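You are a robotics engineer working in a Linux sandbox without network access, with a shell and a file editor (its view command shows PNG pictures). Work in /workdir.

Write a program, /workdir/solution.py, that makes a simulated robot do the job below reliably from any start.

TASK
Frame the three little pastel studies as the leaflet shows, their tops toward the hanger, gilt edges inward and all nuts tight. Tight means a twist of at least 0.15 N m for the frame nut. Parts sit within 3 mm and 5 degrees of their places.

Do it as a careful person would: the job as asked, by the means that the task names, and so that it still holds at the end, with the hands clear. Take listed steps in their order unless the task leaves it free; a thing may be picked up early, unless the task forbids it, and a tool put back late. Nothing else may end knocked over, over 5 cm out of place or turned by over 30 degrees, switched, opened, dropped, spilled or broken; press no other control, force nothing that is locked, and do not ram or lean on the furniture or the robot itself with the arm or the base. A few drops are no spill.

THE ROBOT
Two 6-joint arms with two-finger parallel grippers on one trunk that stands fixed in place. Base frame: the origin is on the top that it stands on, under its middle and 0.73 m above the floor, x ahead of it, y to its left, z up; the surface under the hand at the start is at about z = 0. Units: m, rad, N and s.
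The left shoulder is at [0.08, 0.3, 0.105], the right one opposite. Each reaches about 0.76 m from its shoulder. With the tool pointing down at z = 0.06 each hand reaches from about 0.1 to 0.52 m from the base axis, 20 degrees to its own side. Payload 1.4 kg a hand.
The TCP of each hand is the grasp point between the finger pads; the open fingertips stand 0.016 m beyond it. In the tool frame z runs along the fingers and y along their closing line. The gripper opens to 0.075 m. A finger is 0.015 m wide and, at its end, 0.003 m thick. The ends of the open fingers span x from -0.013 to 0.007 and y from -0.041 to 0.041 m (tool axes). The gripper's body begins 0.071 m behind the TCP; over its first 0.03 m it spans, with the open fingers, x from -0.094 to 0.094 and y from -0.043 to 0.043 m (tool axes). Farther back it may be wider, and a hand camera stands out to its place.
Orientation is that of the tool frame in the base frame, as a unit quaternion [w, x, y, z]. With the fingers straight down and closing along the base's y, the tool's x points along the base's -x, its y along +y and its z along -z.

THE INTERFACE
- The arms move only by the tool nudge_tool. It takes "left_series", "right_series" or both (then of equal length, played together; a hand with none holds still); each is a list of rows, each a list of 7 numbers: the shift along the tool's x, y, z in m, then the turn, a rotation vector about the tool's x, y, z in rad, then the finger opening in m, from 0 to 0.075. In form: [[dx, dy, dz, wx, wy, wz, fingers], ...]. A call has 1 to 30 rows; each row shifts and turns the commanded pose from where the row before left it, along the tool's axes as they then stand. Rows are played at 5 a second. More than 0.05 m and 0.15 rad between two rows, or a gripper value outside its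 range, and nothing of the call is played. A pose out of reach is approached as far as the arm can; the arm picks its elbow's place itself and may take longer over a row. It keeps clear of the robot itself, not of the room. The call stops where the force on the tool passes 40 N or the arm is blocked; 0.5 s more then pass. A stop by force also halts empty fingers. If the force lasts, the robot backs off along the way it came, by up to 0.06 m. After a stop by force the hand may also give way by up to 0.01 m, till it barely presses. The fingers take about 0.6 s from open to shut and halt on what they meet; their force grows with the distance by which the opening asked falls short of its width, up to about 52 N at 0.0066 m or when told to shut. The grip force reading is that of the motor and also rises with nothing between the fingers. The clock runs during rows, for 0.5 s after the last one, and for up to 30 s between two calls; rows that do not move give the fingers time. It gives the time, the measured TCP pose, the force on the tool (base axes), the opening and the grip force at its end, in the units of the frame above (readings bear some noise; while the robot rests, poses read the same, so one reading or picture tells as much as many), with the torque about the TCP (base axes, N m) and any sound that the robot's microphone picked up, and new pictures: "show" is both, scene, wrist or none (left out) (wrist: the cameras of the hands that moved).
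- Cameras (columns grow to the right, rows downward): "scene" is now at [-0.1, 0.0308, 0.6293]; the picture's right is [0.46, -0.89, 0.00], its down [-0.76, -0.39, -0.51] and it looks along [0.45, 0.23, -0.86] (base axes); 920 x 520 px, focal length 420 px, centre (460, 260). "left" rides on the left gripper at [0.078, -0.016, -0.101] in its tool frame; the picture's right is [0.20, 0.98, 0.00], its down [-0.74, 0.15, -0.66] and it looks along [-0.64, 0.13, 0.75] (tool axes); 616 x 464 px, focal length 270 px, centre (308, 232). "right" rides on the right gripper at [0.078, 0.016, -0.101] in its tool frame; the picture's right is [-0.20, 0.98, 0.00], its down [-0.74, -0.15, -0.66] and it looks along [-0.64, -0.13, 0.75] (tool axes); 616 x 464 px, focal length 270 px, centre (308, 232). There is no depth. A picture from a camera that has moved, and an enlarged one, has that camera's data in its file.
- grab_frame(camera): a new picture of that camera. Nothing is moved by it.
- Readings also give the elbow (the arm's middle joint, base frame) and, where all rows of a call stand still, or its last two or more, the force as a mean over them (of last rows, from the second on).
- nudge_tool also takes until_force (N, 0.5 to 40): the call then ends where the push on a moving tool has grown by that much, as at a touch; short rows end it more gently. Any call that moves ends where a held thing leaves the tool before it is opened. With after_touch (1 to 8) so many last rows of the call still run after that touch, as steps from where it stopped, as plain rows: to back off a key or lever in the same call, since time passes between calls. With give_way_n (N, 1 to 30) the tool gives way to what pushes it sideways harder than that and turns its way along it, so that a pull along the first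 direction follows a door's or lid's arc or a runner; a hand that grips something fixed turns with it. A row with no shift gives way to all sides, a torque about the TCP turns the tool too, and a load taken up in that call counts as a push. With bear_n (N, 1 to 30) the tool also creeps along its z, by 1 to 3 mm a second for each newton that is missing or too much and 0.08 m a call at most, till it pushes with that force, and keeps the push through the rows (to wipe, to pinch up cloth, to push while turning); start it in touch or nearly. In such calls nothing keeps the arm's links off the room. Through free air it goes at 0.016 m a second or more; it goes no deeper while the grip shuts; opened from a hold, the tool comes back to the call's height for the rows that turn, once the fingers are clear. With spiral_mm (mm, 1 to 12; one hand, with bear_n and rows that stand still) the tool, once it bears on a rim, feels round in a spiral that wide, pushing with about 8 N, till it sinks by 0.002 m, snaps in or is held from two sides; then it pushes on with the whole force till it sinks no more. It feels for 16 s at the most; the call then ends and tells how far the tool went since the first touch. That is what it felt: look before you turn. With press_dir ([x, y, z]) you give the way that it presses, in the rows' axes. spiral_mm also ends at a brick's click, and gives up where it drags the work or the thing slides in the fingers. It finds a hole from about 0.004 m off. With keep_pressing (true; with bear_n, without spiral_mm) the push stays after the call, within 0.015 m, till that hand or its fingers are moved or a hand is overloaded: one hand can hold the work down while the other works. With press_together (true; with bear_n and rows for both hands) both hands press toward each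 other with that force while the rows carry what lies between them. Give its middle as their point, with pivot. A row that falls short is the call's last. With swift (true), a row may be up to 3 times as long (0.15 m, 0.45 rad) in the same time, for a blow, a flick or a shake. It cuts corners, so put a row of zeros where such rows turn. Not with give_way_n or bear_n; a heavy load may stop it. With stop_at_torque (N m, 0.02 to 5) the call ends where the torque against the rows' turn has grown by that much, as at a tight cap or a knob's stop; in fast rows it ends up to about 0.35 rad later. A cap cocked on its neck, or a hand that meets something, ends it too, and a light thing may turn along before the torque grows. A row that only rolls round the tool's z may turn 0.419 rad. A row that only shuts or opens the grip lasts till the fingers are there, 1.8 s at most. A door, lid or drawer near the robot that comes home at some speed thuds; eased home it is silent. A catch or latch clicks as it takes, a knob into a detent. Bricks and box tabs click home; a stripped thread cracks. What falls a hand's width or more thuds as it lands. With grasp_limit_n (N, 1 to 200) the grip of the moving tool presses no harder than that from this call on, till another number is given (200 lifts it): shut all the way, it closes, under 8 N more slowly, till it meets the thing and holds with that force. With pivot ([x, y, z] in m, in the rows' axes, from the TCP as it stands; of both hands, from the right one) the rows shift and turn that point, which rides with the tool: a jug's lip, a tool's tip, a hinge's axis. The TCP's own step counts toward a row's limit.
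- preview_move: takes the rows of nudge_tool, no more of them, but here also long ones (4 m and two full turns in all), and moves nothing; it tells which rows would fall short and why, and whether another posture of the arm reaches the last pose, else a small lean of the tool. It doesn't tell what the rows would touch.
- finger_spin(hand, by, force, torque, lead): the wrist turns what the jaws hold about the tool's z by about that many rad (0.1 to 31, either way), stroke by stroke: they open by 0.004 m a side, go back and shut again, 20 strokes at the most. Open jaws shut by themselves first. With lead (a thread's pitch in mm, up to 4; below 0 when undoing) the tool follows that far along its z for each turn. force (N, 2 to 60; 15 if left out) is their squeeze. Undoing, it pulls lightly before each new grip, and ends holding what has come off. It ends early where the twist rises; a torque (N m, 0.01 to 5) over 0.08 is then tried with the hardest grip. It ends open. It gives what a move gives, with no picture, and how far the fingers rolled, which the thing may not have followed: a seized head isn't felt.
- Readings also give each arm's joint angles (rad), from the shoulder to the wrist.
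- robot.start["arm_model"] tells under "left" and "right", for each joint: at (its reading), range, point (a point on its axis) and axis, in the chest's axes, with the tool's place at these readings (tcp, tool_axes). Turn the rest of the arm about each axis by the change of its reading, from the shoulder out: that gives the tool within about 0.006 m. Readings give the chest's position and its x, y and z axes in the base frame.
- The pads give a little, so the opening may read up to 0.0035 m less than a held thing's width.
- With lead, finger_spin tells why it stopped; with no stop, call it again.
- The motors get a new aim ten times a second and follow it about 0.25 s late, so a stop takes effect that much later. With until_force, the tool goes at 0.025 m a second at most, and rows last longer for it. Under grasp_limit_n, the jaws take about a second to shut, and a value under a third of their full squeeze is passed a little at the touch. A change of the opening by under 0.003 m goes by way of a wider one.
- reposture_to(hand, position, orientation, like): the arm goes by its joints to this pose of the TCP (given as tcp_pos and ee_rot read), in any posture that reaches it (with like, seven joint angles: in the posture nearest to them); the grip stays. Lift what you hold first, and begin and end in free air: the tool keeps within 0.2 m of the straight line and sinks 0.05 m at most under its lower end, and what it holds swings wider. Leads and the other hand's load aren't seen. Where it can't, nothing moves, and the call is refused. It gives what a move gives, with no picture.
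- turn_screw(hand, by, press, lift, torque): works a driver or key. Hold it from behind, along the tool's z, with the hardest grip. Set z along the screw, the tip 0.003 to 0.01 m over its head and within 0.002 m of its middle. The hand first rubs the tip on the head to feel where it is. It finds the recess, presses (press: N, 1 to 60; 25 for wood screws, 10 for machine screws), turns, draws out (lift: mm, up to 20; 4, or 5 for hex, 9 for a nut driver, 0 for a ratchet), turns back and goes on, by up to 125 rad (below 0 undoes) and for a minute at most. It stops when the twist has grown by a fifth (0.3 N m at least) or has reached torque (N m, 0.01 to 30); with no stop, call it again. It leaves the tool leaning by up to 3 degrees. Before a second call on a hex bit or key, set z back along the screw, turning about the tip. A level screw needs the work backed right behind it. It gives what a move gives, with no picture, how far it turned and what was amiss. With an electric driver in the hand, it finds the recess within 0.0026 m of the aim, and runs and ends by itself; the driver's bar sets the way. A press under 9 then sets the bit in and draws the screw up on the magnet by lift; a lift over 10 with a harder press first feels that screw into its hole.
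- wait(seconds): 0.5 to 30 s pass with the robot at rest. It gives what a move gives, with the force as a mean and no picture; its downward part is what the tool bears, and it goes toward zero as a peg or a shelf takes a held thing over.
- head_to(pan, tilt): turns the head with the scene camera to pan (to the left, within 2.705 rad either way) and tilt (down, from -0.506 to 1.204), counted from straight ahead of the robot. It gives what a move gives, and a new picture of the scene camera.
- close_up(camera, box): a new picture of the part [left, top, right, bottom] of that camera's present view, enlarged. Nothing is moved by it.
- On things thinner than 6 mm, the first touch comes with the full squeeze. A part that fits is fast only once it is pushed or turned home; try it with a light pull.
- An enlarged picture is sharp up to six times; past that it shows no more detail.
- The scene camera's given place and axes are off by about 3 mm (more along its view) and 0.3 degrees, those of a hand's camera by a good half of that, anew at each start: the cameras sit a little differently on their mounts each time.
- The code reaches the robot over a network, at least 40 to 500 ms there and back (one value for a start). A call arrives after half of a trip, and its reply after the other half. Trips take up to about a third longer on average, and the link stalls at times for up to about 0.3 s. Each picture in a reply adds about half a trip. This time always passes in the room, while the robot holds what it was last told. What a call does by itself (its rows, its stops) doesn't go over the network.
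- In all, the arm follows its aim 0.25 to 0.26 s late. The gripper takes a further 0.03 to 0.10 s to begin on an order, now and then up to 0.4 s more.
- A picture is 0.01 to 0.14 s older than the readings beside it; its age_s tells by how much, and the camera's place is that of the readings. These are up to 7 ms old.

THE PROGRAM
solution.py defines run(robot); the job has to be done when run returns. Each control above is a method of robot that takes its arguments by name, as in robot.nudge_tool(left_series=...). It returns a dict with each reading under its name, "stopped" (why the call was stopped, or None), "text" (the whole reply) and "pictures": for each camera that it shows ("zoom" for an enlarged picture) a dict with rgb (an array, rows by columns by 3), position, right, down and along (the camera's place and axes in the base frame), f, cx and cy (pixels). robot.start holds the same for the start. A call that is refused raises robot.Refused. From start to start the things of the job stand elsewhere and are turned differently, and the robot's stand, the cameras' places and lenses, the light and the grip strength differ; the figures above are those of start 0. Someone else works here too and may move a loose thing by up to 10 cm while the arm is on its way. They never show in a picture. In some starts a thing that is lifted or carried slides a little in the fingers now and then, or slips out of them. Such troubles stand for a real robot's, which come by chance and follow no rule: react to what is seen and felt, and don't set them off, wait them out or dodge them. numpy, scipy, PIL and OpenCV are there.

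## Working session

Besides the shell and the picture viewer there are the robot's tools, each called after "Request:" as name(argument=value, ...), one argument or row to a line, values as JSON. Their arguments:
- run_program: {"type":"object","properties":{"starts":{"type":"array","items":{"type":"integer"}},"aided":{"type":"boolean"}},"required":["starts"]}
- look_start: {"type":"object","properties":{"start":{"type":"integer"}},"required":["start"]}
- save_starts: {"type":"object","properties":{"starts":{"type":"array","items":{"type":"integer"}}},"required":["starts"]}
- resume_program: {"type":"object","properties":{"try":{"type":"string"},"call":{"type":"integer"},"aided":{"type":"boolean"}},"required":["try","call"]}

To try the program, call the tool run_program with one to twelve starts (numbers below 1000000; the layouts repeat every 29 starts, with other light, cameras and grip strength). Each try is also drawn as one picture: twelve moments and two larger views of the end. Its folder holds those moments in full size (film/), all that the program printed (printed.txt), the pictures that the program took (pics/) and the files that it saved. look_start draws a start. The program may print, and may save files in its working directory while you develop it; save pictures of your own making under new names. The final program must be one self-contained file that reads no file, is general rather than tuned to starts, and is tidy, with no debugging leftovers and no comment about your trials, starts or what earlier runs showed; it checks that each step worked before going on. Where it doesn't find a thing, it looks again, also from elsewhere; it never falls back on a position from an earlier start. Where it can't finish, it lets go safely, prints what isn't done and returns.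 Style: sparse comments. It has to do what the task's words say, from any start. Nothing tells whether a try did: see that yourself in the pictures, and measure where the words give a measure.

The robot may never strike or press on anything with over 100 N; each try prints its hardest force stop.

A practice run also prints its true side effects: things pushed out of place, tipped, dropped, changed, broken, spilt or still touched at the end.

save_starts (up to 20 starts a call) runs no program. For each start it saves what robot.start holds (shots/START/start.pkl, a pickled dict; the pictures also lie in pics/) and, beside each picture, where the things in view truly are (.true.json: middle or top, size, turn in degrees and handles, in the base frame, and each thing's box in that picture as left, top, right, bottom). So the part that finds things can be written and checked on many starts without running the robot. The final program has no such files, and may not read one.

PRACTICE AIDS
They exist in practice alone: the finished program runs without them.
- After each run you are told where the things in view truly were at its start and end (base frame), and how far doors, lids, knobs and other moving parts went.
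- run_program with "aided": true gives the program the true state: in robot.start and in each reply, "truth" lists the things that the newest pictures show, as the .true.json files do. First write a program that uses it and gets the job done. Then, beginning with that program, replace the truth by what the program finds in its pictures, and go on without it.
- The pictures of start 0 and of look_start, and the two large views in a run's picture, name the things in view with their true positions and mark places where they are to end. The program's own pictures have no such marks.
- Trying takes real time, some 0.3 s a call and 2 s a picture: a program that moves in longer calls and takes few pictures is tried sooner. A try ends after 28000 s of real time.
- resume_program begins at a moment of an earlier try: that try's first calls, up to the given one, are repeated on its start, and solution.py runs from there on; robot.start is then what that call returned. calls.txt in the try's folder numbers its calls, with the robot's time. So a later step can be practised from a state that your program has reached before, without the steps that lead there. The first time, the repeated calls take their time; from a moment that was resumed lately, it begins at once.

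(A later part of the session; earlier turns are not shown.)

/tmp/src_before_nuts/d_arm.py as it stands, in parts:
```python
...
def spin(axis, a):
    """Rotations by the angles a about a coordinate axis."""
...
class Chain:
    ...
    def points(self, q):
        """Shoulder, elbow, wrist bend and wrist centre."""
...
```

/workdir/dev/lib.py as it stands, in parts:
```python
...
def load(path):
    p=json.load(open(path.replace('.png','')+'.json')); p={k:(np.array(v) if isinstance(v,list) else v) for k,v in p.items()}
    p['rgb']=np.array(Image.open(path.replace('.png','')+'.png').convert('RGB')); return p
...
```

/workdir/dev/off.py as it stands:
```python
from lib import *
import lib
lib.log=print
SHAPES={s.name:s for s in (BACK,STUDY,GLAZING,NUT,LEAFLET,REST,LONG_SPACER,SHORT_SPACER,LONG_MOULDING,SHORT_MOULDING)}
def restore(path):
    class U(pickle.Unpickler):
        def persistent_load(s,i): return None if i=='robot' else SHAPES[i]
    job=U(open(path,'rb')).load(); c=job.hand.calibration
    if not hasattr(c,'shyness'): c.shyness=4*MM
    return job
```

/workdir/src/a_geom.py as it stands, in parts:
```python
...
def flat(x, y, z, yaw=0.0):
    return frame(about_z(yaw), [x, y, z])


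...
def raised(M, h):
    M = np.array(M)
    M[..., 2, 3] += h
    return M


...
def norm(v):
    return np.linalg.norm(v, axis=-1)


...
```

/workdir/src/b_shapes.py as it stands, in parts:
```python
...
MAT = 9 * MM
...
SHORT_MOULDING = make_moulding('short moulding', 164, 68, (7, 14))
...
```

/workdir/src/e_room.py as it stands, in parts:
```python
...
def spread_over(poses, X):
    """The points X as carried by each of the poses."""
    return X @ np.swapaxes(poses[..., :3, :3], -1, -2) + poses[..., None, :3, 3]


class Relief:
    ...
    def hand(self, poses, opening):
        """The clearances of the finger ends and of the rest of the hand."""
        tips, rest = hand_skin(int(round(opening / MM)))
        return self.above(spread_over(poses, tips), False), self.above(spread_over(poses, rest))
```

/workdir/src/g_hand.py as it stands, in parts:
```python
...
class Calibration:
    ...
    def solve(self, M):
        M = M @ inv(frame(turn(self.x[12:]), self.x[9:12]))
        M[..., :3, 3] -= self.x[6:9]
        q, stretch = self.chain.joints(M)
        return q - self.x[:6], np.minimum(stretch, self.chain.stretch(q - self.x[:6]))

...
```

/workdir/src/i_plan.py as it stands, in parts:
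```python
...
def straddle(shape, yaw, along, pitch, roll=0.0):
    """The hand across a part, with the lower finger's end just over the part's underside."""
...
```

```bash
cd /workdir/dev; cat > t_ko5.py <<'E'
from off import *
def box(Y,lo,hi):
    d=np.maximum(lo-Y,Y-hi); return norm(np.maximum(d,0))+np.minimum(d.max(-1),0)
p=np.load('/tmp/kb50.npy'); K=5
def room(ch,Q):
    M=ch.pose(Q); P=ch.points(Q); R1=spin(2,-Q[:,0])@spin(1,Q[:,1])
    H=p[:4*K].reshape(K,4)*MM; X=spread_over(M,H[:,:3]); u=p[4*K:]*MM
    Y=(X-P[0][:,None])@R1; W=X-ch.foot*[1,1,0]
    ds=[norm(Y-np.stack([u[0]+0*Y[...,0],0*Y[...,0],np.clip(Y[...,2],u[1],0.3)],-1))-0.04]
    ds.append(box(W,np.array([-0.1,-u[3],-0.1]),np.array([u[2],u[3],u[4]])))
    return (np.stack(ds,-1)-H[:,3:4]).min((1,2))
if __name__=='__main__':
  for run,ck in (('046_start0',519),('046_start17',608),('046_start5',None),('046_start14',None),('036_start6',554)):
    f='/workdir/runs/%s/ck_%03d.pkl'%(run,ck) if ck else sorted(glob.glob('/workdir/runs/%s/ck_4*.pkl'%run))[0]
    job=restore(f); c=job.hand.calibration; ch=c.chain
    print(run,(c.x[:6]/DEG).round(1),(c.x[6:12]*1e3).round())
    pose=flat(0.156,0.250,MAT,-90*DEG) if 'start6' not in run else flat(0.156,0.250,MAT,-90*DEG)
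    opts=[(yaw,al,pi,ro) for yaw in (0,180) for al in range(-72,73,8) for pi in range(-45,46,5) for ro in (0,)]
    G=np.array([straddle(SHORT_MOULDING,y*DEG,a*MM,pi*DEG,ro*DEG) for y,a,pi,ro in opts]); P=pose@G
    r=np.min([room(ch,c.solve(M)[0]) for M in (P,P@BACK_OFF,raised(P,0.04))],0); q=c.solve(P)[0]; lim=np.minimum(ch.room(q),ch.room(q+c.x[:6]))/DEG
    for lo in (40,50,72):
        ok=np.array([abs(o[1])<=lo for o in opts])&(lim>3)
        print('  ',lo,[(opts[k][:3],int(r[k]*1e3),int(lim[k])) for k in np.argsort(-r*ok)[:5]])
E
python3 t_ko5.py; sed -n 135,153p ../src/b_shapes.py
```

```text
046_start0 [ 0.9 -0.2  0.3 -0.1  1.9 -2.4] [ 4. -5. -1. -1. -1. -2.]
   40 [((0, 40, 45), 1, 13), ((0, 40, 40), 0, 15), ((0, 40, 35), 0, 18), ((0, 40, 30), 0, 20), ((0, 40, 25), 0, 22)]
   50 [((0, 48, 45), 4, 12), ((0, 48, 40), 4, 15), ((0, 48, 35), 4, 17), ((0, 48, 30), 4, 19), ((0, 48, 25), 4, 22)]
   72 [((0, 72, 45), 22, 10), ((0, 72, 40), 22, 12), ((0, 72, 35), 21, 15), ((0, 72, 30), 21, 18), ((0, 72, 25), 21, 21)]
046_start17 [-0.3 -0.1  0.2 -3.7 -1.   1.1] [-10.   5.   1.   0.   0.  -1.]
   40 [((0, 40, 45), 18, 9), ((0, 40, 40), 17, 11), ((0, 32, 45), 16, 10), ((0, 24, 45), 16, 11), ((0, 40, 35), 16, 14)]
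   50 [((0, 48, 45), 20, 8), ((0, 48, 40), 19, 11), ((0, 48, 35), 18, 13), ((0, 40, 45), 18, 9), ((0, 48, 30), 17, 16)]
   72 [((0, 72, 45), 34, 5), ((0, 72, 40), 32, 8), ((0, 72, 35), 31, 11), ((0, 72, 30), 29, 14), ((0, 64, 45), 28, 6)]
046_start5 [ 0.7 -0.   0.   0.   2.5  1.9] [ 4. -2. -1.  1. -2. -1.]
   40 [((0, 40, 45), 5, 13), ((0, 40, 40), 5, 15), ((0, 40, 35), 5, 18), ((0, 40, 30), 4, 20), ((0, 40, 25), 4, 22)]
   50 [((0, 48, 45), 9, 12), ((0, 48, 40), 9, 14), ((0, 48, 35), 8, 17), ((0, 48, 30), 8, 19), ((0, 48, 25), 8, 22)]
   72 [((0, 72, 45), 26, 9), ((0, 72, 40), 25, 12), ((0, 72, 35), 25, 15), ((0, 72, 30), 25, 18), ((0, 72, 25), 24, 20)]
046_start14 [ 0.5 -0.1  0.3  3.   0.6 -1.2] [18. -3. -2.  2. -0. -0.]
   40 [((0, 40, 20), 4, 23), ((0, 40, 25), 3, 21), ((0, 40, 30), 3, 19), ((0, 40, 35), 3, 17), ((0, 40, 40), 2, 15)]
   50 [((0, 48, 20), 10, 23), ((0, 48, 25), 9, 21), ((0, 48, 30), 9, 19), ((0, 48, 35), 9, 17), ((0, 48, 40), 8, 14)]
   72 [((0, 72, 30), 30, 18), ((0, 72, 35), 30, 15), ((0, 72, 40), 29, 12), ((0, 72, 25), 29, 20), ((0, 72, 45), 29, 9)]
036_start6 [-0.8  0.1  0.   8.4 -1.   0.8] [33.  5. -9.  0.  0. -0.]
   40 [((0, 40, 30), 17, 17), ((0, 40, 35), 16, 15), ((0, 40, 25), 14, 19), ((0, 40, 40), 14, 13), ((0, 40, 45), 12, 10)]
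   50 [((0, 48, 30), 24, 16), ((0, 48, 35), 24, 14), ((0, 48, 40), 22, 12), ((0, 48, 45), 20, 10), ((0, 48, 25), 20, 19)]
   72 [((0, 72, 40), 40, 10), ((0, 72, 45), 40, 7), ((0, 72, 35), 39, 12), ((0, 72, 30), 38, 15), ((0, 72, 25), 37, 18)]
    s.solids = [block(both(length / 2), both(10), (0, 18))]
    s.rectangle(both(length / 2), both(10), 18, BRIGHT)
    s.bore([(x, 0) for x in both(hole)], 18)
    return s.done()


def make_moulding(name, length, hole, lap):
    """lap is the height range of the halved ends; the gilt strip lies toward +y."""
    s = Shape(name, length, 28, 14)
    mid = length / 2 - 29
    s.solids = [block(both(mid), both(14), (0, 14)), block(both(length / 2), both(14), lap)]
    s.outline(both(mid), both(14), (0, 14), -BRIGHT, skip=lambda x, y, z: abs(x) > 1 or y > 0 and z > 13)
    for ends in ((-length / 2, -mid), (mid, length / 2)):
        s.outline(ends, both(14), lap, -BRIGHT, skip=lambda x, y, z: abs(x) < mid + 1)
    s.outline(both(mid), (9, 14.2), (11.2, 14), YELLOW, skip=lambda x, y, z: y < 14 or abs(x) > 1, weight=1.5)
    s.line([-mid, 8.7, 14], [mid, 8.7, 14], [0, 1, 0], YELLOW, weight=1.5)
    for x in both(mid):
        s.line([x, 9, 14], [x, 14, 14], [-np.sign(x), 0, 0], YELLOW, weight=1.5)
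    s.bore([(x, 0) for x in both(hole)], lap[1])
```

```bash
cd /workdir; cat > dev/lg.sh <<'E'
#!/bin/bash
grep -v '^ fit\|^      [a-z]\|^  File\|^File\|^    \(rai\|self\|ret\|hand\|way\|bench\|(self\)\|Traceback\|^$\|^lib.Tr\|\^\^\|None stops so far: [0-9]*$' /workdir/runs/$1*/log.txt | cut -c1-${2:-220}
E
for s in 5 14; do echo == $s; dev/lg.sh 046_start$s 125 | grep "PLAN\|TROUB\|CHECK\|TIGHT" | sed 's/ lean [0-9.]*//g; s/\([0-9]\.[0-9][0-9]\)[0-9]*/\1/g' | awk '/^CHECK/{printf " >%s %s %s\n",$2,$4,$6; next}{printf "%s ", substr($0,1,95)}'; done
```

```text
== 5
PLAN place pear 0.0 [0.0 0.0 21.5 | yaw 0.00] [-74.1 0.1 12.7 | yaw 0.00]  >44 t=0 19
PLAN place hill 0.52 [0.0 0.0 21.5 | yaw 0.00] [73.2 0.2 16.2 | yaw 0.00]  >75 t=0 30
PLAN place birch 0.75 [-1.0 0.0 22.6 | yaw -90.00] [-0.1 0.1 12.7 | yaw 0.00]  >109 t=0 41
PLAN fetch long spacer [741.7 282.9 9.0 | yaw 178.00] [557.2 285.5 9.0 | yaw 176.85] [129.2 -0.  >130 t=0 52
PLAN place long spacer 0.36 [2.6 -0.0 21.0 | yaw 180.00] [0.0 68.0 12.0 | yaw 180.00]  >174 t=0 69
PLAN fetch long spacer [740.1 234.9 9.0 | yaw 178.02] [591.2 253.3 9.0 | yaw 172.97] [129.2 -0.  >194 t=0 80
PLAN place long spacer 0.79 [16.8 -0.0 21.0 | yaw 180.00] [0.0 -68.0 12.0 | yaw 180.00]  >252 t=0 103
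PLAN place short spacer 0.0 [0.0 0.0 20.0 | yaw 0.00] [-125.0 0.0 12.0 | yaw 90.00]  >281 t=0 116
PLAN shift [507.1 133.2 9.0 | yaw -1.83] [515.7 163.3 9.0 | yaw 43.59] long spacer [-0.2 68.0 1  >308 t=0 131
PLAN place short spacer 1.99 [31.7 -0.0 20.7 | yaw 180.00] [125.0 0.0 12.0 | yaw 90.00]  >337 t=0 144
PLAN place glazing 1.40 [-0.2 75.6 6.0 | yaw 160.92] [0.0 -0.2 34.7 | yaw 0.00]  >388 t=0 159
PLAN place long moulding 1.59 [-17.6 0.0 19.7 | yaw 180.00] [0.0 -68.0 33.0 | yaw 0.00]  >440 t=0 177
PLAN place long moulding 2.30 [29.3 0.0 20.2 | yaw 0.00] [0.0 68.0 33.0 | yaw 180.00]  >485 t=0 194
PLAN place short moulding 0.16 [-1.7 0.0 20.8 | yaw 0.00] [-125.0 0.0 33.0 | yaw -90.00]  >517 t=0 207
PLAN shift [514.4 159.9 9.0 | yaw 41.48] [373.6 167.4 9.0 | yaw 52.26] long moulding [0.9 67.5   >550 t=0 226
PLAN place short moulding 1.88 [26.7 -0.0 20.0 | yaw 0.00] [125.0 0.0 33.0 | yaw 90.00] TROUBLE the arm stopped: stopped in row 9 (left hand): the arm was blocked (arm near the robot'  >552 t=729 227
PLAN place short moulding 1.90 [26.7 -0.0 20.0 | yaw 0.00] [125.0 0.0 33.0 | yaw 90.00] TROUBLE the arm stopped: out of reach  >559 t=742 231
PLAN place short moulding 2.59 [26.7 -0.0 20.0 | yaw 0.00] [125.0 0.0 33.0 | yaw 90.00] TROUBLE the arm stopped: out of reach  >566 t=756 235
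PLAN place short moulding 4.04 [39.1 -0.0 20.2 | yaw 180.00] [125.0 0.0 33.0 | yaw 90.00] TROUBLE the arm stopped: out of reach  >573 t=770 239
PLAN fetch short moulding [163.1 234.8 9.0 | yaw -91.93] [200.2 231.0 9.0 | yaw -93.17] [48.4 0  >595 t=0 251
PLAN place short moulding 0.09 [0.9 -0.0 20.5 | yaw 180.00] [125.0 0.0 33.0 | yaw 90.00]  >625 t=0 264
PLAN place nut 0.0 [0.0 0.0 21.5 | yaw 0.00] [-125.0 68.0 47.0 | yaw 80.00]  >664 t=0 281
PLAN tighten [-125.0 68.0 47.0 | yaw 0.00] 25 TIGHT True 6.16  >740 t=1042 288
PLAN place nut 0.0 [0.0 0.0 21.5 | yaw 0.00] [125.0 68.0 47.0 | yaw -140.00]  >782 t=0 305
PLAN tighten [125.0 68.0 47.0 | yaw 0.00] 25 TIGHT True 6.18  >861 t=1247 312
PLAN rake [693.3 186.3 9.0 | yaw -0.01] [705.2 185.2 35.0 | yaw 79.84] [-68.9, 12.4, -0.0]  >879 t=0 319
PLAN fetch nut [632.5 196.7 9.0 | yaw 0.02] [450.8 44.2 9.0 | yaw 0.02] [-2.0 0.0 22.2 | yaw 0. TROUBLE the nut did not follow  >895 t=0 328
TROUBLE the nut has moved  >902 t=0 332
TROUBLE the nut has moved  >908 t=0 336
PLAN place nut 0.16 [-0.4 0.6 22.3 | yaw -60.00] [-125.0 -68.0 47.0 | yaw 20.00]  >954 t=0 358
PLAN place nut 0.16 [0.5 0.5 22.3 | yaw -135.00] [-125.0 -68.0 47.0 | yaw 0.00]  >993 t=0 377
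PLAN tighten [-125.0 -68.0 47.0 | yaw 0.00] 25 TIGHT True 6.14  >1073 t=1559 384
PLAN shift [371.1 170.3 9.0 | yaw 54.50] [325.6 169.2 9.0 | yaw 65.97] long moulding [0.9 67.5   >1101 t=0 397
PLAN rake [753.1 184.3 9.0 | yaw 0.21] [763.2 183.4 33.4 | yaw -89.46] [-70.0, -0.7, -0.0]  >1123 t=0 404
PLAN rake [689.2 183.8 9.0 | yaw 0.16] [701.1 182.6 35.0 | yaw 79.55] [-68.8, 12.7, -0.0]  >1141 t=0 411
PLAN fetch nut [629.6 195.8 9.0 | yaw 0.22] [524.8 218.6 9.0 | yaw 0.22] [-1.9 0.5 22.2 | yaw -  >1159 t=0 420
PLAN place nut 0.16 [-0.4 -0.6 21.8 | yaw -120.00] [125.0 -68.0 47.0 | yaw -60.00]  >1198 t=0 437
PLAN tighten [125.0 -68.0 47.0 | yaw 0.00] 25 TIGHT True 6.12  >1279 t=1877 444
== 14
PLAN place pear 0.0 [0.0 0.0 21.5 | yaw 0.00] [-74.1 0.1 12.7 | yaw 0.00]  >41 t=0 19
PLAN place hill 0.6 [0.0 0.0 21.5 | yaw 0.00] [72.7 0.2 18.0 | yaw 0.00]  >76 t=0 30
PLAN place birch 0.83 [-1.0 0.0 22.6 | yaw -90.00] [-0.1 0.1 12.7 | yaw 0.00]  >103 t=0 41
PLAN fetch long spacer [760.6 297.2 9.0 | yaw 179.02] [571.2 305.8 9.0 | yaw -178.26] [130.0 -0  >123 t=0 52
PLAN place long spacer 0.41 [2.6 -0.0 21.0 | yaw 180.00] [0.0 68.0 12.0 | yaw 180.00]  >160 t=0 69
PLAN fetch long spacer [759.9 249.3 9.0 | yaw 179.02] [607.2 261.1 9.0 | yaw 173.49] [129.2 -0.  >183 t=0 80
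PLAN place long spacer 0.91 [16.8 -0.0 21.0 | yaw 180.00] [0.0 -68.0 12.0 | yaw 180.00] TROUBLE the long spacer is not where it was  >188 t=0 83
PLAN place long spacer 0.90 [16.8 -0.0 21.0 | yaw 180.00] [0.0 -68.0 12.0 | yaw 180.00]  >242 t=0 103
PLAN place short spacer 0.0 [0.0 0.0 20.0 | yaw 0.00] [-125.0 0.0 12.0 | yaw 90.00]  >268 t=0 116
PLAN shift [528.6 143.4 9.0 | yaw -0.72] [530.0 167.3 9.0 | yaw 47.46] long spacer [-0.4 68.0 1  >295 t=0 131
PLAN place short spacer 1.57 [18.3 -0.0 20.7 | yaw 180.00] [125.0 0.0 12.0 | yaw 90.00]  >328 t=0 144
PLAN place glazing 1.04 [-0.2 76.0 5.4 | yaw 162.77] [0.0 -0.2 34.7 | yaw 0.00]  >372 t=0 157
PLAN place long moulding 1.12 [15.9 0.0 20.2 | yaw 0.00] [0.0 68.0 33.0 | yaw 180.00]  >433 t=0 178
PLAN place long moulding 1.94 [-18.3 0.0 19.2 | yaw 180.00] [0.0 -68.0 33.0 | yaw 0.00]  >472 t=0 191
PLAN place short moulding 0.16 [-1.7 0.0 20.8 | yaw 0.00] [-125.0 0.0 33.0 | yaw -90.00]  >562 t=0 219
PLAN shift [527.7 162.9 9.0 | yaw 44.68] [384.4 175.2 9.0 | yaw 44.89] long moulding [0.2 67.3   >598 t=0 240
PLAN place short moulding 1.26 [0.9 -0.0 20.5 | yaw 180.00] [125.0 0.0 33.0 | yaw 90.00] TROUBLE the arm stopped: out of reach  >603 t=769 243
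PLAN place short moulding 1.58 [26.7 -0.0 20.0 | yaw 0.00] [125.0 0.0 33.0 | yaw 90.00] TROUBLE the arm stopped: out of reach  >613 t=784 249
PLAN place short moulding 1.90 [14.2 -0.0 20.5 | yaw 180.00] [125.0 0.0 33.0 | yaw 90.00] TROUBLE the arm stopped: out of reach  >623 t=799 255
PLAN place short moulding 2.73 [26.7 -0.0 20.0 | yaw 0.00] [125.0 0.0 33.0 | yaw 90.00] TROUBLE the arm stopped: out of reach  >633 t=814 261
PLAN fetch short moulding [182.7 238.8 9.0 | yaw -90.93] [198.5 212.4 9.0 | yaw -102.36] [49.2   >655 t=0 273
PLAN place short moulding 0.19 [0.9 -0.0 20.5 | yaw 180.00] [125.0 0.0 33.0 | yaw 90.00]  >685 t=0 286
PLAN place nut 0.0 [0.0 0.0 21.5 | yaw 0.00] [-125.0 68.0 47.0 | yaw -40.00]  >723 t=0 303
PLAN tighten [-125.0 68.0 47.0 | yaw 0.00] 25 TIGHT True 6.12  >802 t=1050 310
PLAN place nut 0.0 [0.0 0.0 21.5 | yaw 0.00] [125.0 68.0 47.0 | yaw -100.00]  >843 t=0 327
PLAN tighten [125.0 68.0 47.0 | yaw 0.00] 25 TIGHT True 6.20  >919 t=1229 334
PLAN rake [714.2 199.9 9.0 | yaw 0.23] [726.0 199.1 35.0 | yaw 81.29] [-69.2, 10.6, -0.0]  >937 t=0 341
PLAN fetch nut [652.1 209.6 9.0 | yaw 0.27] [535.7 132.5 9.0 | yaw 0.27] [-2.0 0.0 22.2 | yaw 0 TROUBLE the nut is not where it was  >942 t=0 344
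PLAN fetch nut [660.2 208.5 9.0 | yaw 0.06] [522.2 118.2 9.0 | yaw 0.06] [-2.0 0.0 22.2 | yaw 0  >969 t=0 358
PLAN place nut 0.17 [-0.3 -0.3 21.7 | yaw -135.00] [-125.0 -68.0 47.0 | yaw -60.00]  >1009 t=0 375
PLAN tighten [-125.0 -68.0 47.0 | yaw 0.00] 25 TIGHT True 6.06  >1083 t=1510 382
PLAN shift [392.4 179.2 9.0 | yaw 47.22] [337.0 182.2 9.0 | yaw 57.08] long moulding [0.2 67.3   >1107 t=0 393
PLAN rake [774.1 198.8 9.0 | yaw 0.11] [783.7 198.1 33.0 | yaw -88.07] [-70.0, -2.4, -0.0]  >1126 t=0 400
PLAN rake [712.9 196.8 9.0 | yaw 0.14] [724.8 195.9 35.0 | yaw 81.01] [-69.1, 10.9, -0.0]  >1146 t=0 407
PLAN fetch nut [649.7 206.1 9.0 | yaw 0.18] [533.8 221.5 9.0 | yaw 0.18] [-1.9 0.5 22.2 | yaw - TROUBLE the nut did not follow  >1165 t=0 414
PLAN place nut 0.16 [-0.4 -0.6 21.8 | yaw -120.00] [125.0 -68.0 47.0 | yaw 160.00]  >1206 t=0 434
PLAN tighten [125.0 -68.0 47.0 | yaw 0.00] 25 TIGHT True 6.10  >1283 t=1830 441
```

```bash
cd /workdir; seg(){ grep -v '^  File\|^File\|^    \(rai\|self\|ret\|hand\|way\|bench\|(self\)\|Traceback\|^$\|^lib.Tr\|\^\^\|None stops so far: [0-9]*$' runs/$1/log.txt | awk -v a=$2 -v b=$3 '/^CHECKPOINT/{n=$2} n>=a && n<b' | cut -c1-${4:-200}; }; declare -f seg > dev/seg.sh; seg 046_start5 879 908 | sed 's/ l[a-z]*:[0-9./]*//g; s/ s[ms][a-z]*:[0-9./]*//g; s/ [hbp][a-z]*l\?:[0-9./]*//g' | grep -v "hand moved" | head -50
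```

```text
CHECKPOINT 879 step t=0 pics 319
 fit#880 strays reach 4 nnut:0.81/28 rres:0.95/44
      back moved [-2.7 1.1 0.0 | 0.00 -0.00 1.18] sd [0.1 0.1 0.0 | 0.00 0.00 0.04] [375.1 170.4 9.0 | yaw 55.90 lean 0.02]
      nut moved [0.0 0.0 0.0 | -0.00 0.00 0.00] sd [1.5 1.5 0.0 | 0.01 0.01 0.70] [632.5 196.7 9.0 | yaw 0.02 lean 0.00]
      nut moved [0.0 0.0 0.0 | 0.00 -0.00 -0.00] sd [1.5 1.5 0.0 | 0.01 0.01 0.70] [753.1 184.3 9.0 | yaw 0.21 lean 0.00]
PLAN fetch nut [632.5 196.7 9.0 | yaw 0.02 lean 0.00] [450.8 44.2 9.0 | yaw 0.02 lean 0.00] [-2.0 0.0 22.2 | yaw 0.00 lean 150.00]
 fit#883 look reach 25 nnut:0.29/28 nnut:0.93/15 rres:0.99/39
 fit#883 look reach 5 nnut:0.56/49 nnut:0.93/15 rres:0.86/67
      nut moved [2.6 -0.9 0.0 | 0.00 0.00 0.00] sd [1.5 1.1 0.0 | 0.00 0.00 1.00] [635.1 195.8 9.0 | yaw 0.02 lean 0.00]
around nut [0.1 0.1 -0.8 | 0.13 -0.10 -0.02]
grip nut 0.0224 [-0.1 -0.0 -1.6 | 0.21 0.01 -0.12]
 fit#889 look reach 25 nnut:0.99/20 rres:0.99/37
 fit#889 look reach 4 nnut:0.99/20 rres:0.86/66
      nut moved [-0.0 0.1 0.0 | 0.00 -0.00 -0.00] sd [1.3 1.2 0.2 | 0.10 0.10 1.00] [635.0 196.0 9.0 | yaw 0.02 lean 0.00]
sliding nut [635.0 196.0 9.0 | yaw 0.02 lean 0.00] left [-184.3 -151.8 0.0 | 0.00 0.00 -0.00] [-1.5  0.4 -0.2] [0.03 0.   0.03] 0.0224
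 fit#892 look reach 26 nnut:0.40/23 rres:0.80/15
 fit#892 look reach 8 nnut:0.99/19 rres:0.85/16
      nut moved [6.9 -1.0 0.0 | 0.00 -0.00 0.00] sd [1.5 1.5 0.0 | 0.00 0.00 3.00] [529.7 101.8 9.0 | yaw 0.12 lean 0.00]
sliding nut [529.7 101.8 9.0 | yaw 0.12 lean 0.00] left [-78.9 -57.7 0.0 | 0.00 0.00 -0.09] [ 4.8 -2.2  1.2] [-0.02  0.03 -0.03] 0.0224
 fit#895 look reach 25
 fit#895 look reach 8
      nut moved [0.0 0.0 0.0 | 0.00 0.00 0.00] sd [3.0 3.0 0.0 | 0.01 0.01 3.00] [453.9 45.9 9.0 | yaw -0.02 lean 0.00]
TROUBLE the nut did not follow
    if (not best or best[0][0] > 3) and self.fetch(due):
CHECKPOINT 895 trouble t=0 pics 328
 fit#901 strays reach 4 nnut:0.99/36 nnut:0.76/52 nnut:0.88/30 nnut:1.00/26 r
      back moved [-2.7 1.0 0.0 | 0.00 -0.00 1.11] sd [0.0 0.0 0.0 | 0.00 0.00 0.02] [375.2 170.3 9.0 | yaw 55.83 lean 0.03]
      nut moved [-0.1 4.8 -0.0 | -0.00 0.00 0.00] sd [0.2 0.2 0.0 | 0.00 0.00 0.70] [453.8 50.7 9.0 | yaw -0.02 lean 0.00]
      nut moved [-0.1 0.0 -0.0 | -0.00 0.00 0.00] sd [0.3 0.2 0.0 | 0.00 0.00 0.70] [753.1 184.3 9.0 | yaw 0.21 lean 0.00]
 fit#902 strays reach 4 nnut:0.42/22 nnut:0.79/28 nnut:0.86/23 nnut:1.00/17 rre
      back moved [-2.7 1.0 0.0 | 0.00 -0.00 1.12] sd [0.1 0.1 0.0 | 0.00 0.00 0.03] [375.2 170.3 9.0 | yaw 55.85 lean 0.02]
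      nut moved [-0.2 2.2 -0.0 | -0.00 0.00 -0.00] sd [0.5 0.8 0.0 | 0.00 0.00 0.70] [453.6 48.1 9.0 | yaw -0.02 lean 0.00]
      nut moved [-0.3 -0.0 -0.0 | -0.00 0.00 0.00] sd [0.6 0.4 0.0 | 0.00 0.00 0.70] [752.8 184.3 9.0 | yaw 0.21 lean 0.00]
TROUBLE the nut has moved
CHECKPOINT 902 trouble t=0 pics 332
 fit#907 strays reach 4 nnut:0.99/36 nnut:0.78/52 nnut:0.88/30 nnut:1.00/26 r
      back moved [-2.7 1.0 0.0 | 0.00 -0.00 1.11] sd [0.0 0.0 0.0 | 0.00 0.00 0.02] [375.2 170.3 9.0 | yaw 55.83 lean 0.03]
      nut moved [-0.1 4.8 -0.0 | -0.00 0.00 0.00] sd [0.2 0.2 0.0 | 0.00 0.00 0.70] [453.8 50.7 9.0 | yaw -0.02 lean 0.00]
      nut moved [-0.0 0.0 -0.0 | -0.00 0.00 0.00] sd [0.3 0.2 0.0 | 0.00 0.00 0.70] [753.1 184.3 9.0 | yaw 0.21 lean 0.00]
 fit#908 strays reach 4 nnut:0.34/22 nnut:0.81/28 nnut:0.87/23 nnut:1.00/17 rre
      back moved [-2.7 1.0 0.0 | 0.00 -0.00 1.12] sd [0.1 0.1 0.0 | 0.00 0.00 0.03] [375.2 170.3 9.0 | yaw 55.84 lean 0.02]
      nut moved [-0.1 1.2 -0.0 | -0.00 0.00 -0.00] sd [0.5 0.8 0.0 | 0.00 0.00 0.70] [453.7 47.1 9.0 | yaw -0.02 lean 0.00]
      nut moved [-0.4 -0.0 -0.0 | -0.00 0.00 0.00] sd [0.6 0.4 0.0 | 0.00 0.00 0.70] [752.8 184.3 9.0 | yaw 0.21 lean 0.00]
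TROUBLE the nut has moved
```

```bash
cd /workdir; . dev/seg.sh; seg 046_start14 160 188 260 | tail -22 | cut -c1-230; echo; seg 046_start14 472 562 | grep -v "^ fit\|^      [a-fh-z]\|guess" | cut -c1-180
```

```text
      long spacer moved [0.7 -0.8 -0.0 | -0.00 -0.00 -0.04] sd [0.3 0.2 0.0 | 0.00 0.00 0.11] [625.0 258.2 9.0 | yaw 173.97 lean 0.00]
sliding long spacer [625.0 258.2 9.0 | yaw 173.97 lean 0.00] left [-17.8 2.9 -0.0 | -0.00 -0.00 -0.48] [ 5.9 -1.4  0.6] [0.03 0.05 0.11] 0.0194
 fit#179 look reach 25 bbac:0.87/53 lspa:0.63/24 lspa:0.97/62 hhil:0.90/39 bbir:0.97/47 ppea:1.00/21 ggla:0.58/9 rres:0.80/28
      hand moved [-0.1 -0.1 0.2 | -0.03 -0.02 -0.05] sd [0.2 0.2 0.2 | 0.09 0.08 0.06] [480.4 275.1 28.1 | yaw -7.83 lean 155.00]
 fit#179 look reach 19 bbac:0.95/197 lspa:0.90/85 lspa:0.99/171 hhil:0.87/118 bbir:0.92/125 ppea:0.99/57 ggla:0.91/40 nnut:1.00/32 nnut:1.00/31 rres:0.88/51
      hand moved [-0.1 -0.1 -0.1 | -0.06 0.01 0.02] sd [0.2 0.2 0.2 | 0.09 0.08 0.06] [480.3 275.0 27.9 | yaw -8.07 lean 155.00]
      long spacer moved [-0.6 -0.3 0.0 | -0.00 0.00 -0.09] sd [0.3 0.2 0.0 | 0.00 0.00 0.11] [609.4 260.9 9.0 | yaw 173.59 lean 0.00]
sliding long spacer [609.4 260.9 9.0 | yaw 173.59 lean 0.00] left [-2.2 0.2 -0.0 | -0.00 -0.00 -0.09] [3.  0.5 0.9] [0.1  0.14 0.04] 0.0194
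 fit#183 look reach 24 bbac:0.94/89 lspa:0.99/37 lspa:0.99/70 hhil:0.97/34 bbir:0.94/56 ppea:0.94/38 ggla:0.51/8 rres:1.00/23
      hand moved [-0.1 0.5 0.1 | -0.00 -0.00 -0.06] sd [0.2 0.2 0.2 | 0.07 0.07 0.05] [462.5 276.6 50.6 | yaw -11.69 lean 155.84]
 fit#183 look reach 10 bbac:0.97/233 lspa:1.00/118 lspa:1.00/180 hhil:0.89/112 bbir:0.91/134 ppea:0.97/74 ggla:0.89/39 nnut:1.00/32 nnut:1.00/31 rres:0.99/46
      hand moved [0.1 -0.1 -0.1 | -0.02 -0.00 -0.00] sd [0.2 0.2 0.2 | 0.08 0.08 0.05] [462.6 276.5 50.4 | yaw -11.80 lean 155.83]
      long spacer moved [-0.1 -0.2 0.0 | 0.00 0.00 -0.03] sd [0.3 0.1 0.0 | 0.00 0.00 0.07] [609.3 260.7 9.0 | yaw 173.56 lean 0.00]
CHECKPOINT 183 step t=0 pics 80
 fit#184 strays reach 4 bbac:0.99/143 lspa:1.00/36 lspa:1.00/68 lmou:0.97/193 lmou:0.98/184 smou:0.89/117 smou:0.93/117 sspa:1.00/66 sspa:1.00/63 hhil:0.92/46 bbir:0.92/49 ppea:0.98/53 ggla:1.00/34 nnut:0.96/18 nnut:0.97/17 nnut:1
PLAN place long spacer 0.9132765075787889 [16.8 -0.0 21.0 | yaw 180.00 lean 160.00] [0.0 -68.0 12.0 | yaw 180.00 lean 0.00]
 fit#188 look reach 23 bbac:0.91/90 lspa:0.04/74 lspa:0.99/43 hhil:0.85/69 bbir:0.93/25 ggla:0.90/14 rres:0.89/32
      hand moved [0.1 0.7 -0.5 | -0.16 0.05 0.11] sd [0.4 0.2 0.4 | 0.11 0.10 0.08] [581.3 265.3 57.9 | yaw -8.01 lean 160.73]
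 fit#188 look reach 8 bbac:0.96/234 lspa:0.12/168 lspa:1.00/153 hhil:0.85/147 bbir:0.90/104 ppea:0.98/36 ggla:0.97/44 nnut:1.00/32 nnut:1.00/31 rres:0.92/55
      hand moved [0.1 -0.0 -0.1 | -0.02 0.00 0.00] sd [0.4 0.2 0.4 | 0.11 0.10 0.08] [581.4 265.3 57.8 | yaw -8.15 lean 160.73]
      long spacer moved [-0.1 0.6 0.0 | 0.00 -0.00 -0.88] sd [1.8 0.5 0.0 | 0.00 0.00 0.25] [609.2 261.3 9.0 | yaw 172.67 lean 0.00]
TROUBLE the long spacer is not where it was

CHECKPOINT 472 step t=0 pics 191
PLAN place short moulding 0.16000000000000003 [-1.7 0.0 20.8 | yaw 0.00 lean 170.00] [-125.0 0.0 33.0 | yaw -90.00 lean 0.00]
around short moulding [-0.3 0.9 -2.5 | 0.34 0.65 0.03]
grip short moulding 0.027 [-0.2 0.8 -2.0 | 0.22 0.52 0.14]
slip? [-0.1 -0.1 -0.2 | 0.05 -0.19 0.07] 0.840705886369673 0.8432445027023595 0.6977089928211719
lined up [[-0.1, -1.2, -2.1], [0.2, -1.0, -1.3]]
   read [[1.2, -0.2, -3.3], [1.2, -0.2, -3.0]]
   read [[0.8, -0.9, -4.0], [0.8, -0.9, -3.2]]
slip? [-0.1 -0.1 -0.2 | 0.04 -0.17 0.03] 0.8082703646232485 0.8080127118359758 0.6343639767126243
   seen [[0.6, -0.9, -3.0], [0.6, -0.9, -2.0]]
  truth [('ort moulding', [0.432, 0.077, 0.069], -45.0, 0), ('ort moulding', [0.178, 0.241, 0.016], -91.0, 0)]
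slip? [-0.1 0.5 0.4 | 0.16 0.05 -0.08] 0.8140893389042455 0.8200930880507432 2.086354673294093
lined up [[0.2, -0.8, -2.2], [0.2, -0.8, -2.8]]
   read [[-0.4, 0.1, -2.9], [-0.4, 0.1, -2.2]]
   read [[-0.6, -0.5, -3.3], [-0.6, -0.5, -2.4]]
slip? [0.1 0.3 0.1 | 0.24 0.11 -0.10] 0.8101168798664201 0.8112656554396158 1.2867203406679135
   seen [[-0.0, 0.5, -1.9], [0.1, 0.6, -0.9]]
  truth [('ort moulding', [0.432, 0.079, 0.069], -45.0, 0), ('ort moulding', [0.178, 0.241, 0.016], -91.0, 0)]
slip? [-0.2 0.2 0.4 | 0.18 -0.07 -0.08] 0.8227777106419806 0.8235938933084447 1.408473968043211
lined up [[0.0, -1.0, -3.0], [0.3, -0.8, -2.8]]
   read [[0.1, 0.4, -2.2], [0.0, 0.3, -1.0]]
   read [[0.1, 0.4, -2.7], [0.1, 0.5, -0.8]]
slip? [-0.1 0.2 0.3 | 0.20 -0.09 -0.10] 0.7995869459699827 0.7991616554672962 0.8185105059766316
   seen [[-0.8, -0.3, -1.3], [-0.7, -0.2, 0.6]]
  truth [('ort moulding', [0.432, 0.078, 0.07], -45.0, 1), ('ort moulding', [0.178, 0.241, 0.016], -91.0, 0)]
slip? [-0.3 -0.2 0.1 | 0.05 -0.11 0.04] 0.8201287173287458 0.8213770165094408 1.4952014720739883
lined up [[0.9, -0.3, -1.3], [0.6, -0.6, -0.8]]
   read [[2.0, 0.4, -6.9], [1.6, 0.1, -6.4]]
slip? [-0.4 -0.1 0.3 | -0.01 -0.27 0.04] 0.7925743097238341 0.7972953541762948 1.931179029727921
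   seen [[2.3, 0.1, -7.7], [2.1, -0.1, -6.8]]
  truth [('ort moulding', [0.434, 0.078, 0.065], -45.0, 0), ('ort moulding', [0.178, 0.241, 0.016], -91.0, 0)]
down [[1.6, -1.8, -2.1], [1.9, -1.5, -2.1]] [-1.5  1.7 -1.2]
SEATED? short moulding [[0.6, -1.5, -0.6], [1.9, -1.5, -2.1]] 0.80 238
  truth [('ort moulding', [0.434, 0.078, 0.05], -45.0, 0), ('ort moulding', [0.178, 0.241, 0.016], -91.0, 0)]
SEATED? short moulding [[1.5, -0.2, -1.4], [1.1, -0.2, -1.1]] 0.91 182
  truth [('ort moulding', [0.434, 0.079, 0.049], -45.0, 0), ('ort moulding', [0.178, 0.241, 0.016], -91.0, 0)]
```

```bash
cd /workdir; . dev/seg.sh; seg 046_start5 908 993 | grep -v "^ fit\|^      [a-fh-z]" | cut -c1-200
```

```text
CHECKPOINT 908 trouble t=0 pics 336
PLAN place nut 0.16086865333000963 [-0.4 0.6 22.3 | yaw -60.00 lean 170.00] [-125.0 -68.0 47.0 | yaw 20.00 lean 0.00]
around nut [-1.0 -0.4 1.8 | 0.03 -0.38 -0.06]
grip nut 0.0208 [-0.7 -0.5 1.5 | -0.10 -0.36 -0.02]
lined up [[-1.9, -1.2, 1.3]]
lined up [[0.6, -0.1, 1.1]]
   read [[-0.3, 4.8, -1.6]]
   read [[-0.3, 4.7, -1.9]]
   seen [[-0.6, 5.0, -1.5]]
  truth [('frame nut', [0.75, 0.184, 0.016], 178.0, 0), ('frame nut', [0.355, 0.034, 0.076], -95.0, 1), ('frame nut', [0.245, 0.106, 0.063], -102.0, 0)]
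lined up [[-0.7, -0.2, -0.9]]
   read [[1.2, -0.4, -8.7]]
   seen [[1.1, -0.2, -8.5]]
  truth [('frame nut', [0.75, 0.184, 0.016], 178.0, 0), ('frame nut', [0.358, 0.029, 0.068], -95.0, 0), ('frame nut', [0.245, 0.106, 0.063], -102.0, 0)]
      guess [3.7] 0.95 59
      guess [4.3] 0.96 59
      guess [4.4] 0.95 60
SEATED? nut [[1.4, -2.0, 2.2]] 0.99 60
  truth [('frame nut', [0.75, 0.184, 0.016], 178.0, 0), ('frame nut', [0.358, 0.029, 0.068], -95.0, 0), ('frame nut', [0.245, 0.106, 0.063], -102.0, 0)]
CHECKPOINT 954 step t=0 pics 358
PLAN place nut 0.16062500000000002 [0.5 0.5 22.3 | yaw -135.00 lean 170.00] [-125.0 -68.0 47.0 | yaw 0.00 lean 0.00]
around nut [-0.2 0.3 0.4 | -0.06 -0.10 0.18]
grip nut 0.0221 [-0.9 -2.0 -0.2 | -0.10 0.08 -0.19]
lined up [[-1.6, -1.4, 0.3]]
lined up [[0.6, -0.0, -1.6]]
   read [[4.9, 1.6, -0.2]]
   seen [[4.8, 2.0, 0.2]]
  truth [('frame nut', [0.75, 0.184, 0.016], 178.0, 0), ('frame nut', [0.362, 0.031, 0.076], -115.0, 2), ('frame nut', [0.246, 0.106, 0.063], -102.0, 0)]
lined up [[-0.2, -0.5, 1.1]]
   read [[0.5, -1.0, -6.7]]
   seen [[1.0, 0.4, -7.0]]
  truth [('frame nut', [0.75, 0.184, 0.016], 178.0, 0), ('frame nut', [0.358, 0.029, 0.069], -115.0, 1), ('frame nut', [0.246, 0.106, 0.063], -102.0, 0)]
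      guess [5.3] 0.95 31
      guess [4.9] 0.96 31
      guess [5.2] 0.96 31
SEATED? nut [[0.7, -0.5, 4.9]] 0.96 31
  truth [('frame nut', [0.75, 0.184, 0.016], 178.0, 0), ('frame nut', [0.358, 0.029, 0.068], -115.0, 0), ('frame nut', [0.246, 0.106, 0.063], -102.0, 0)]
```

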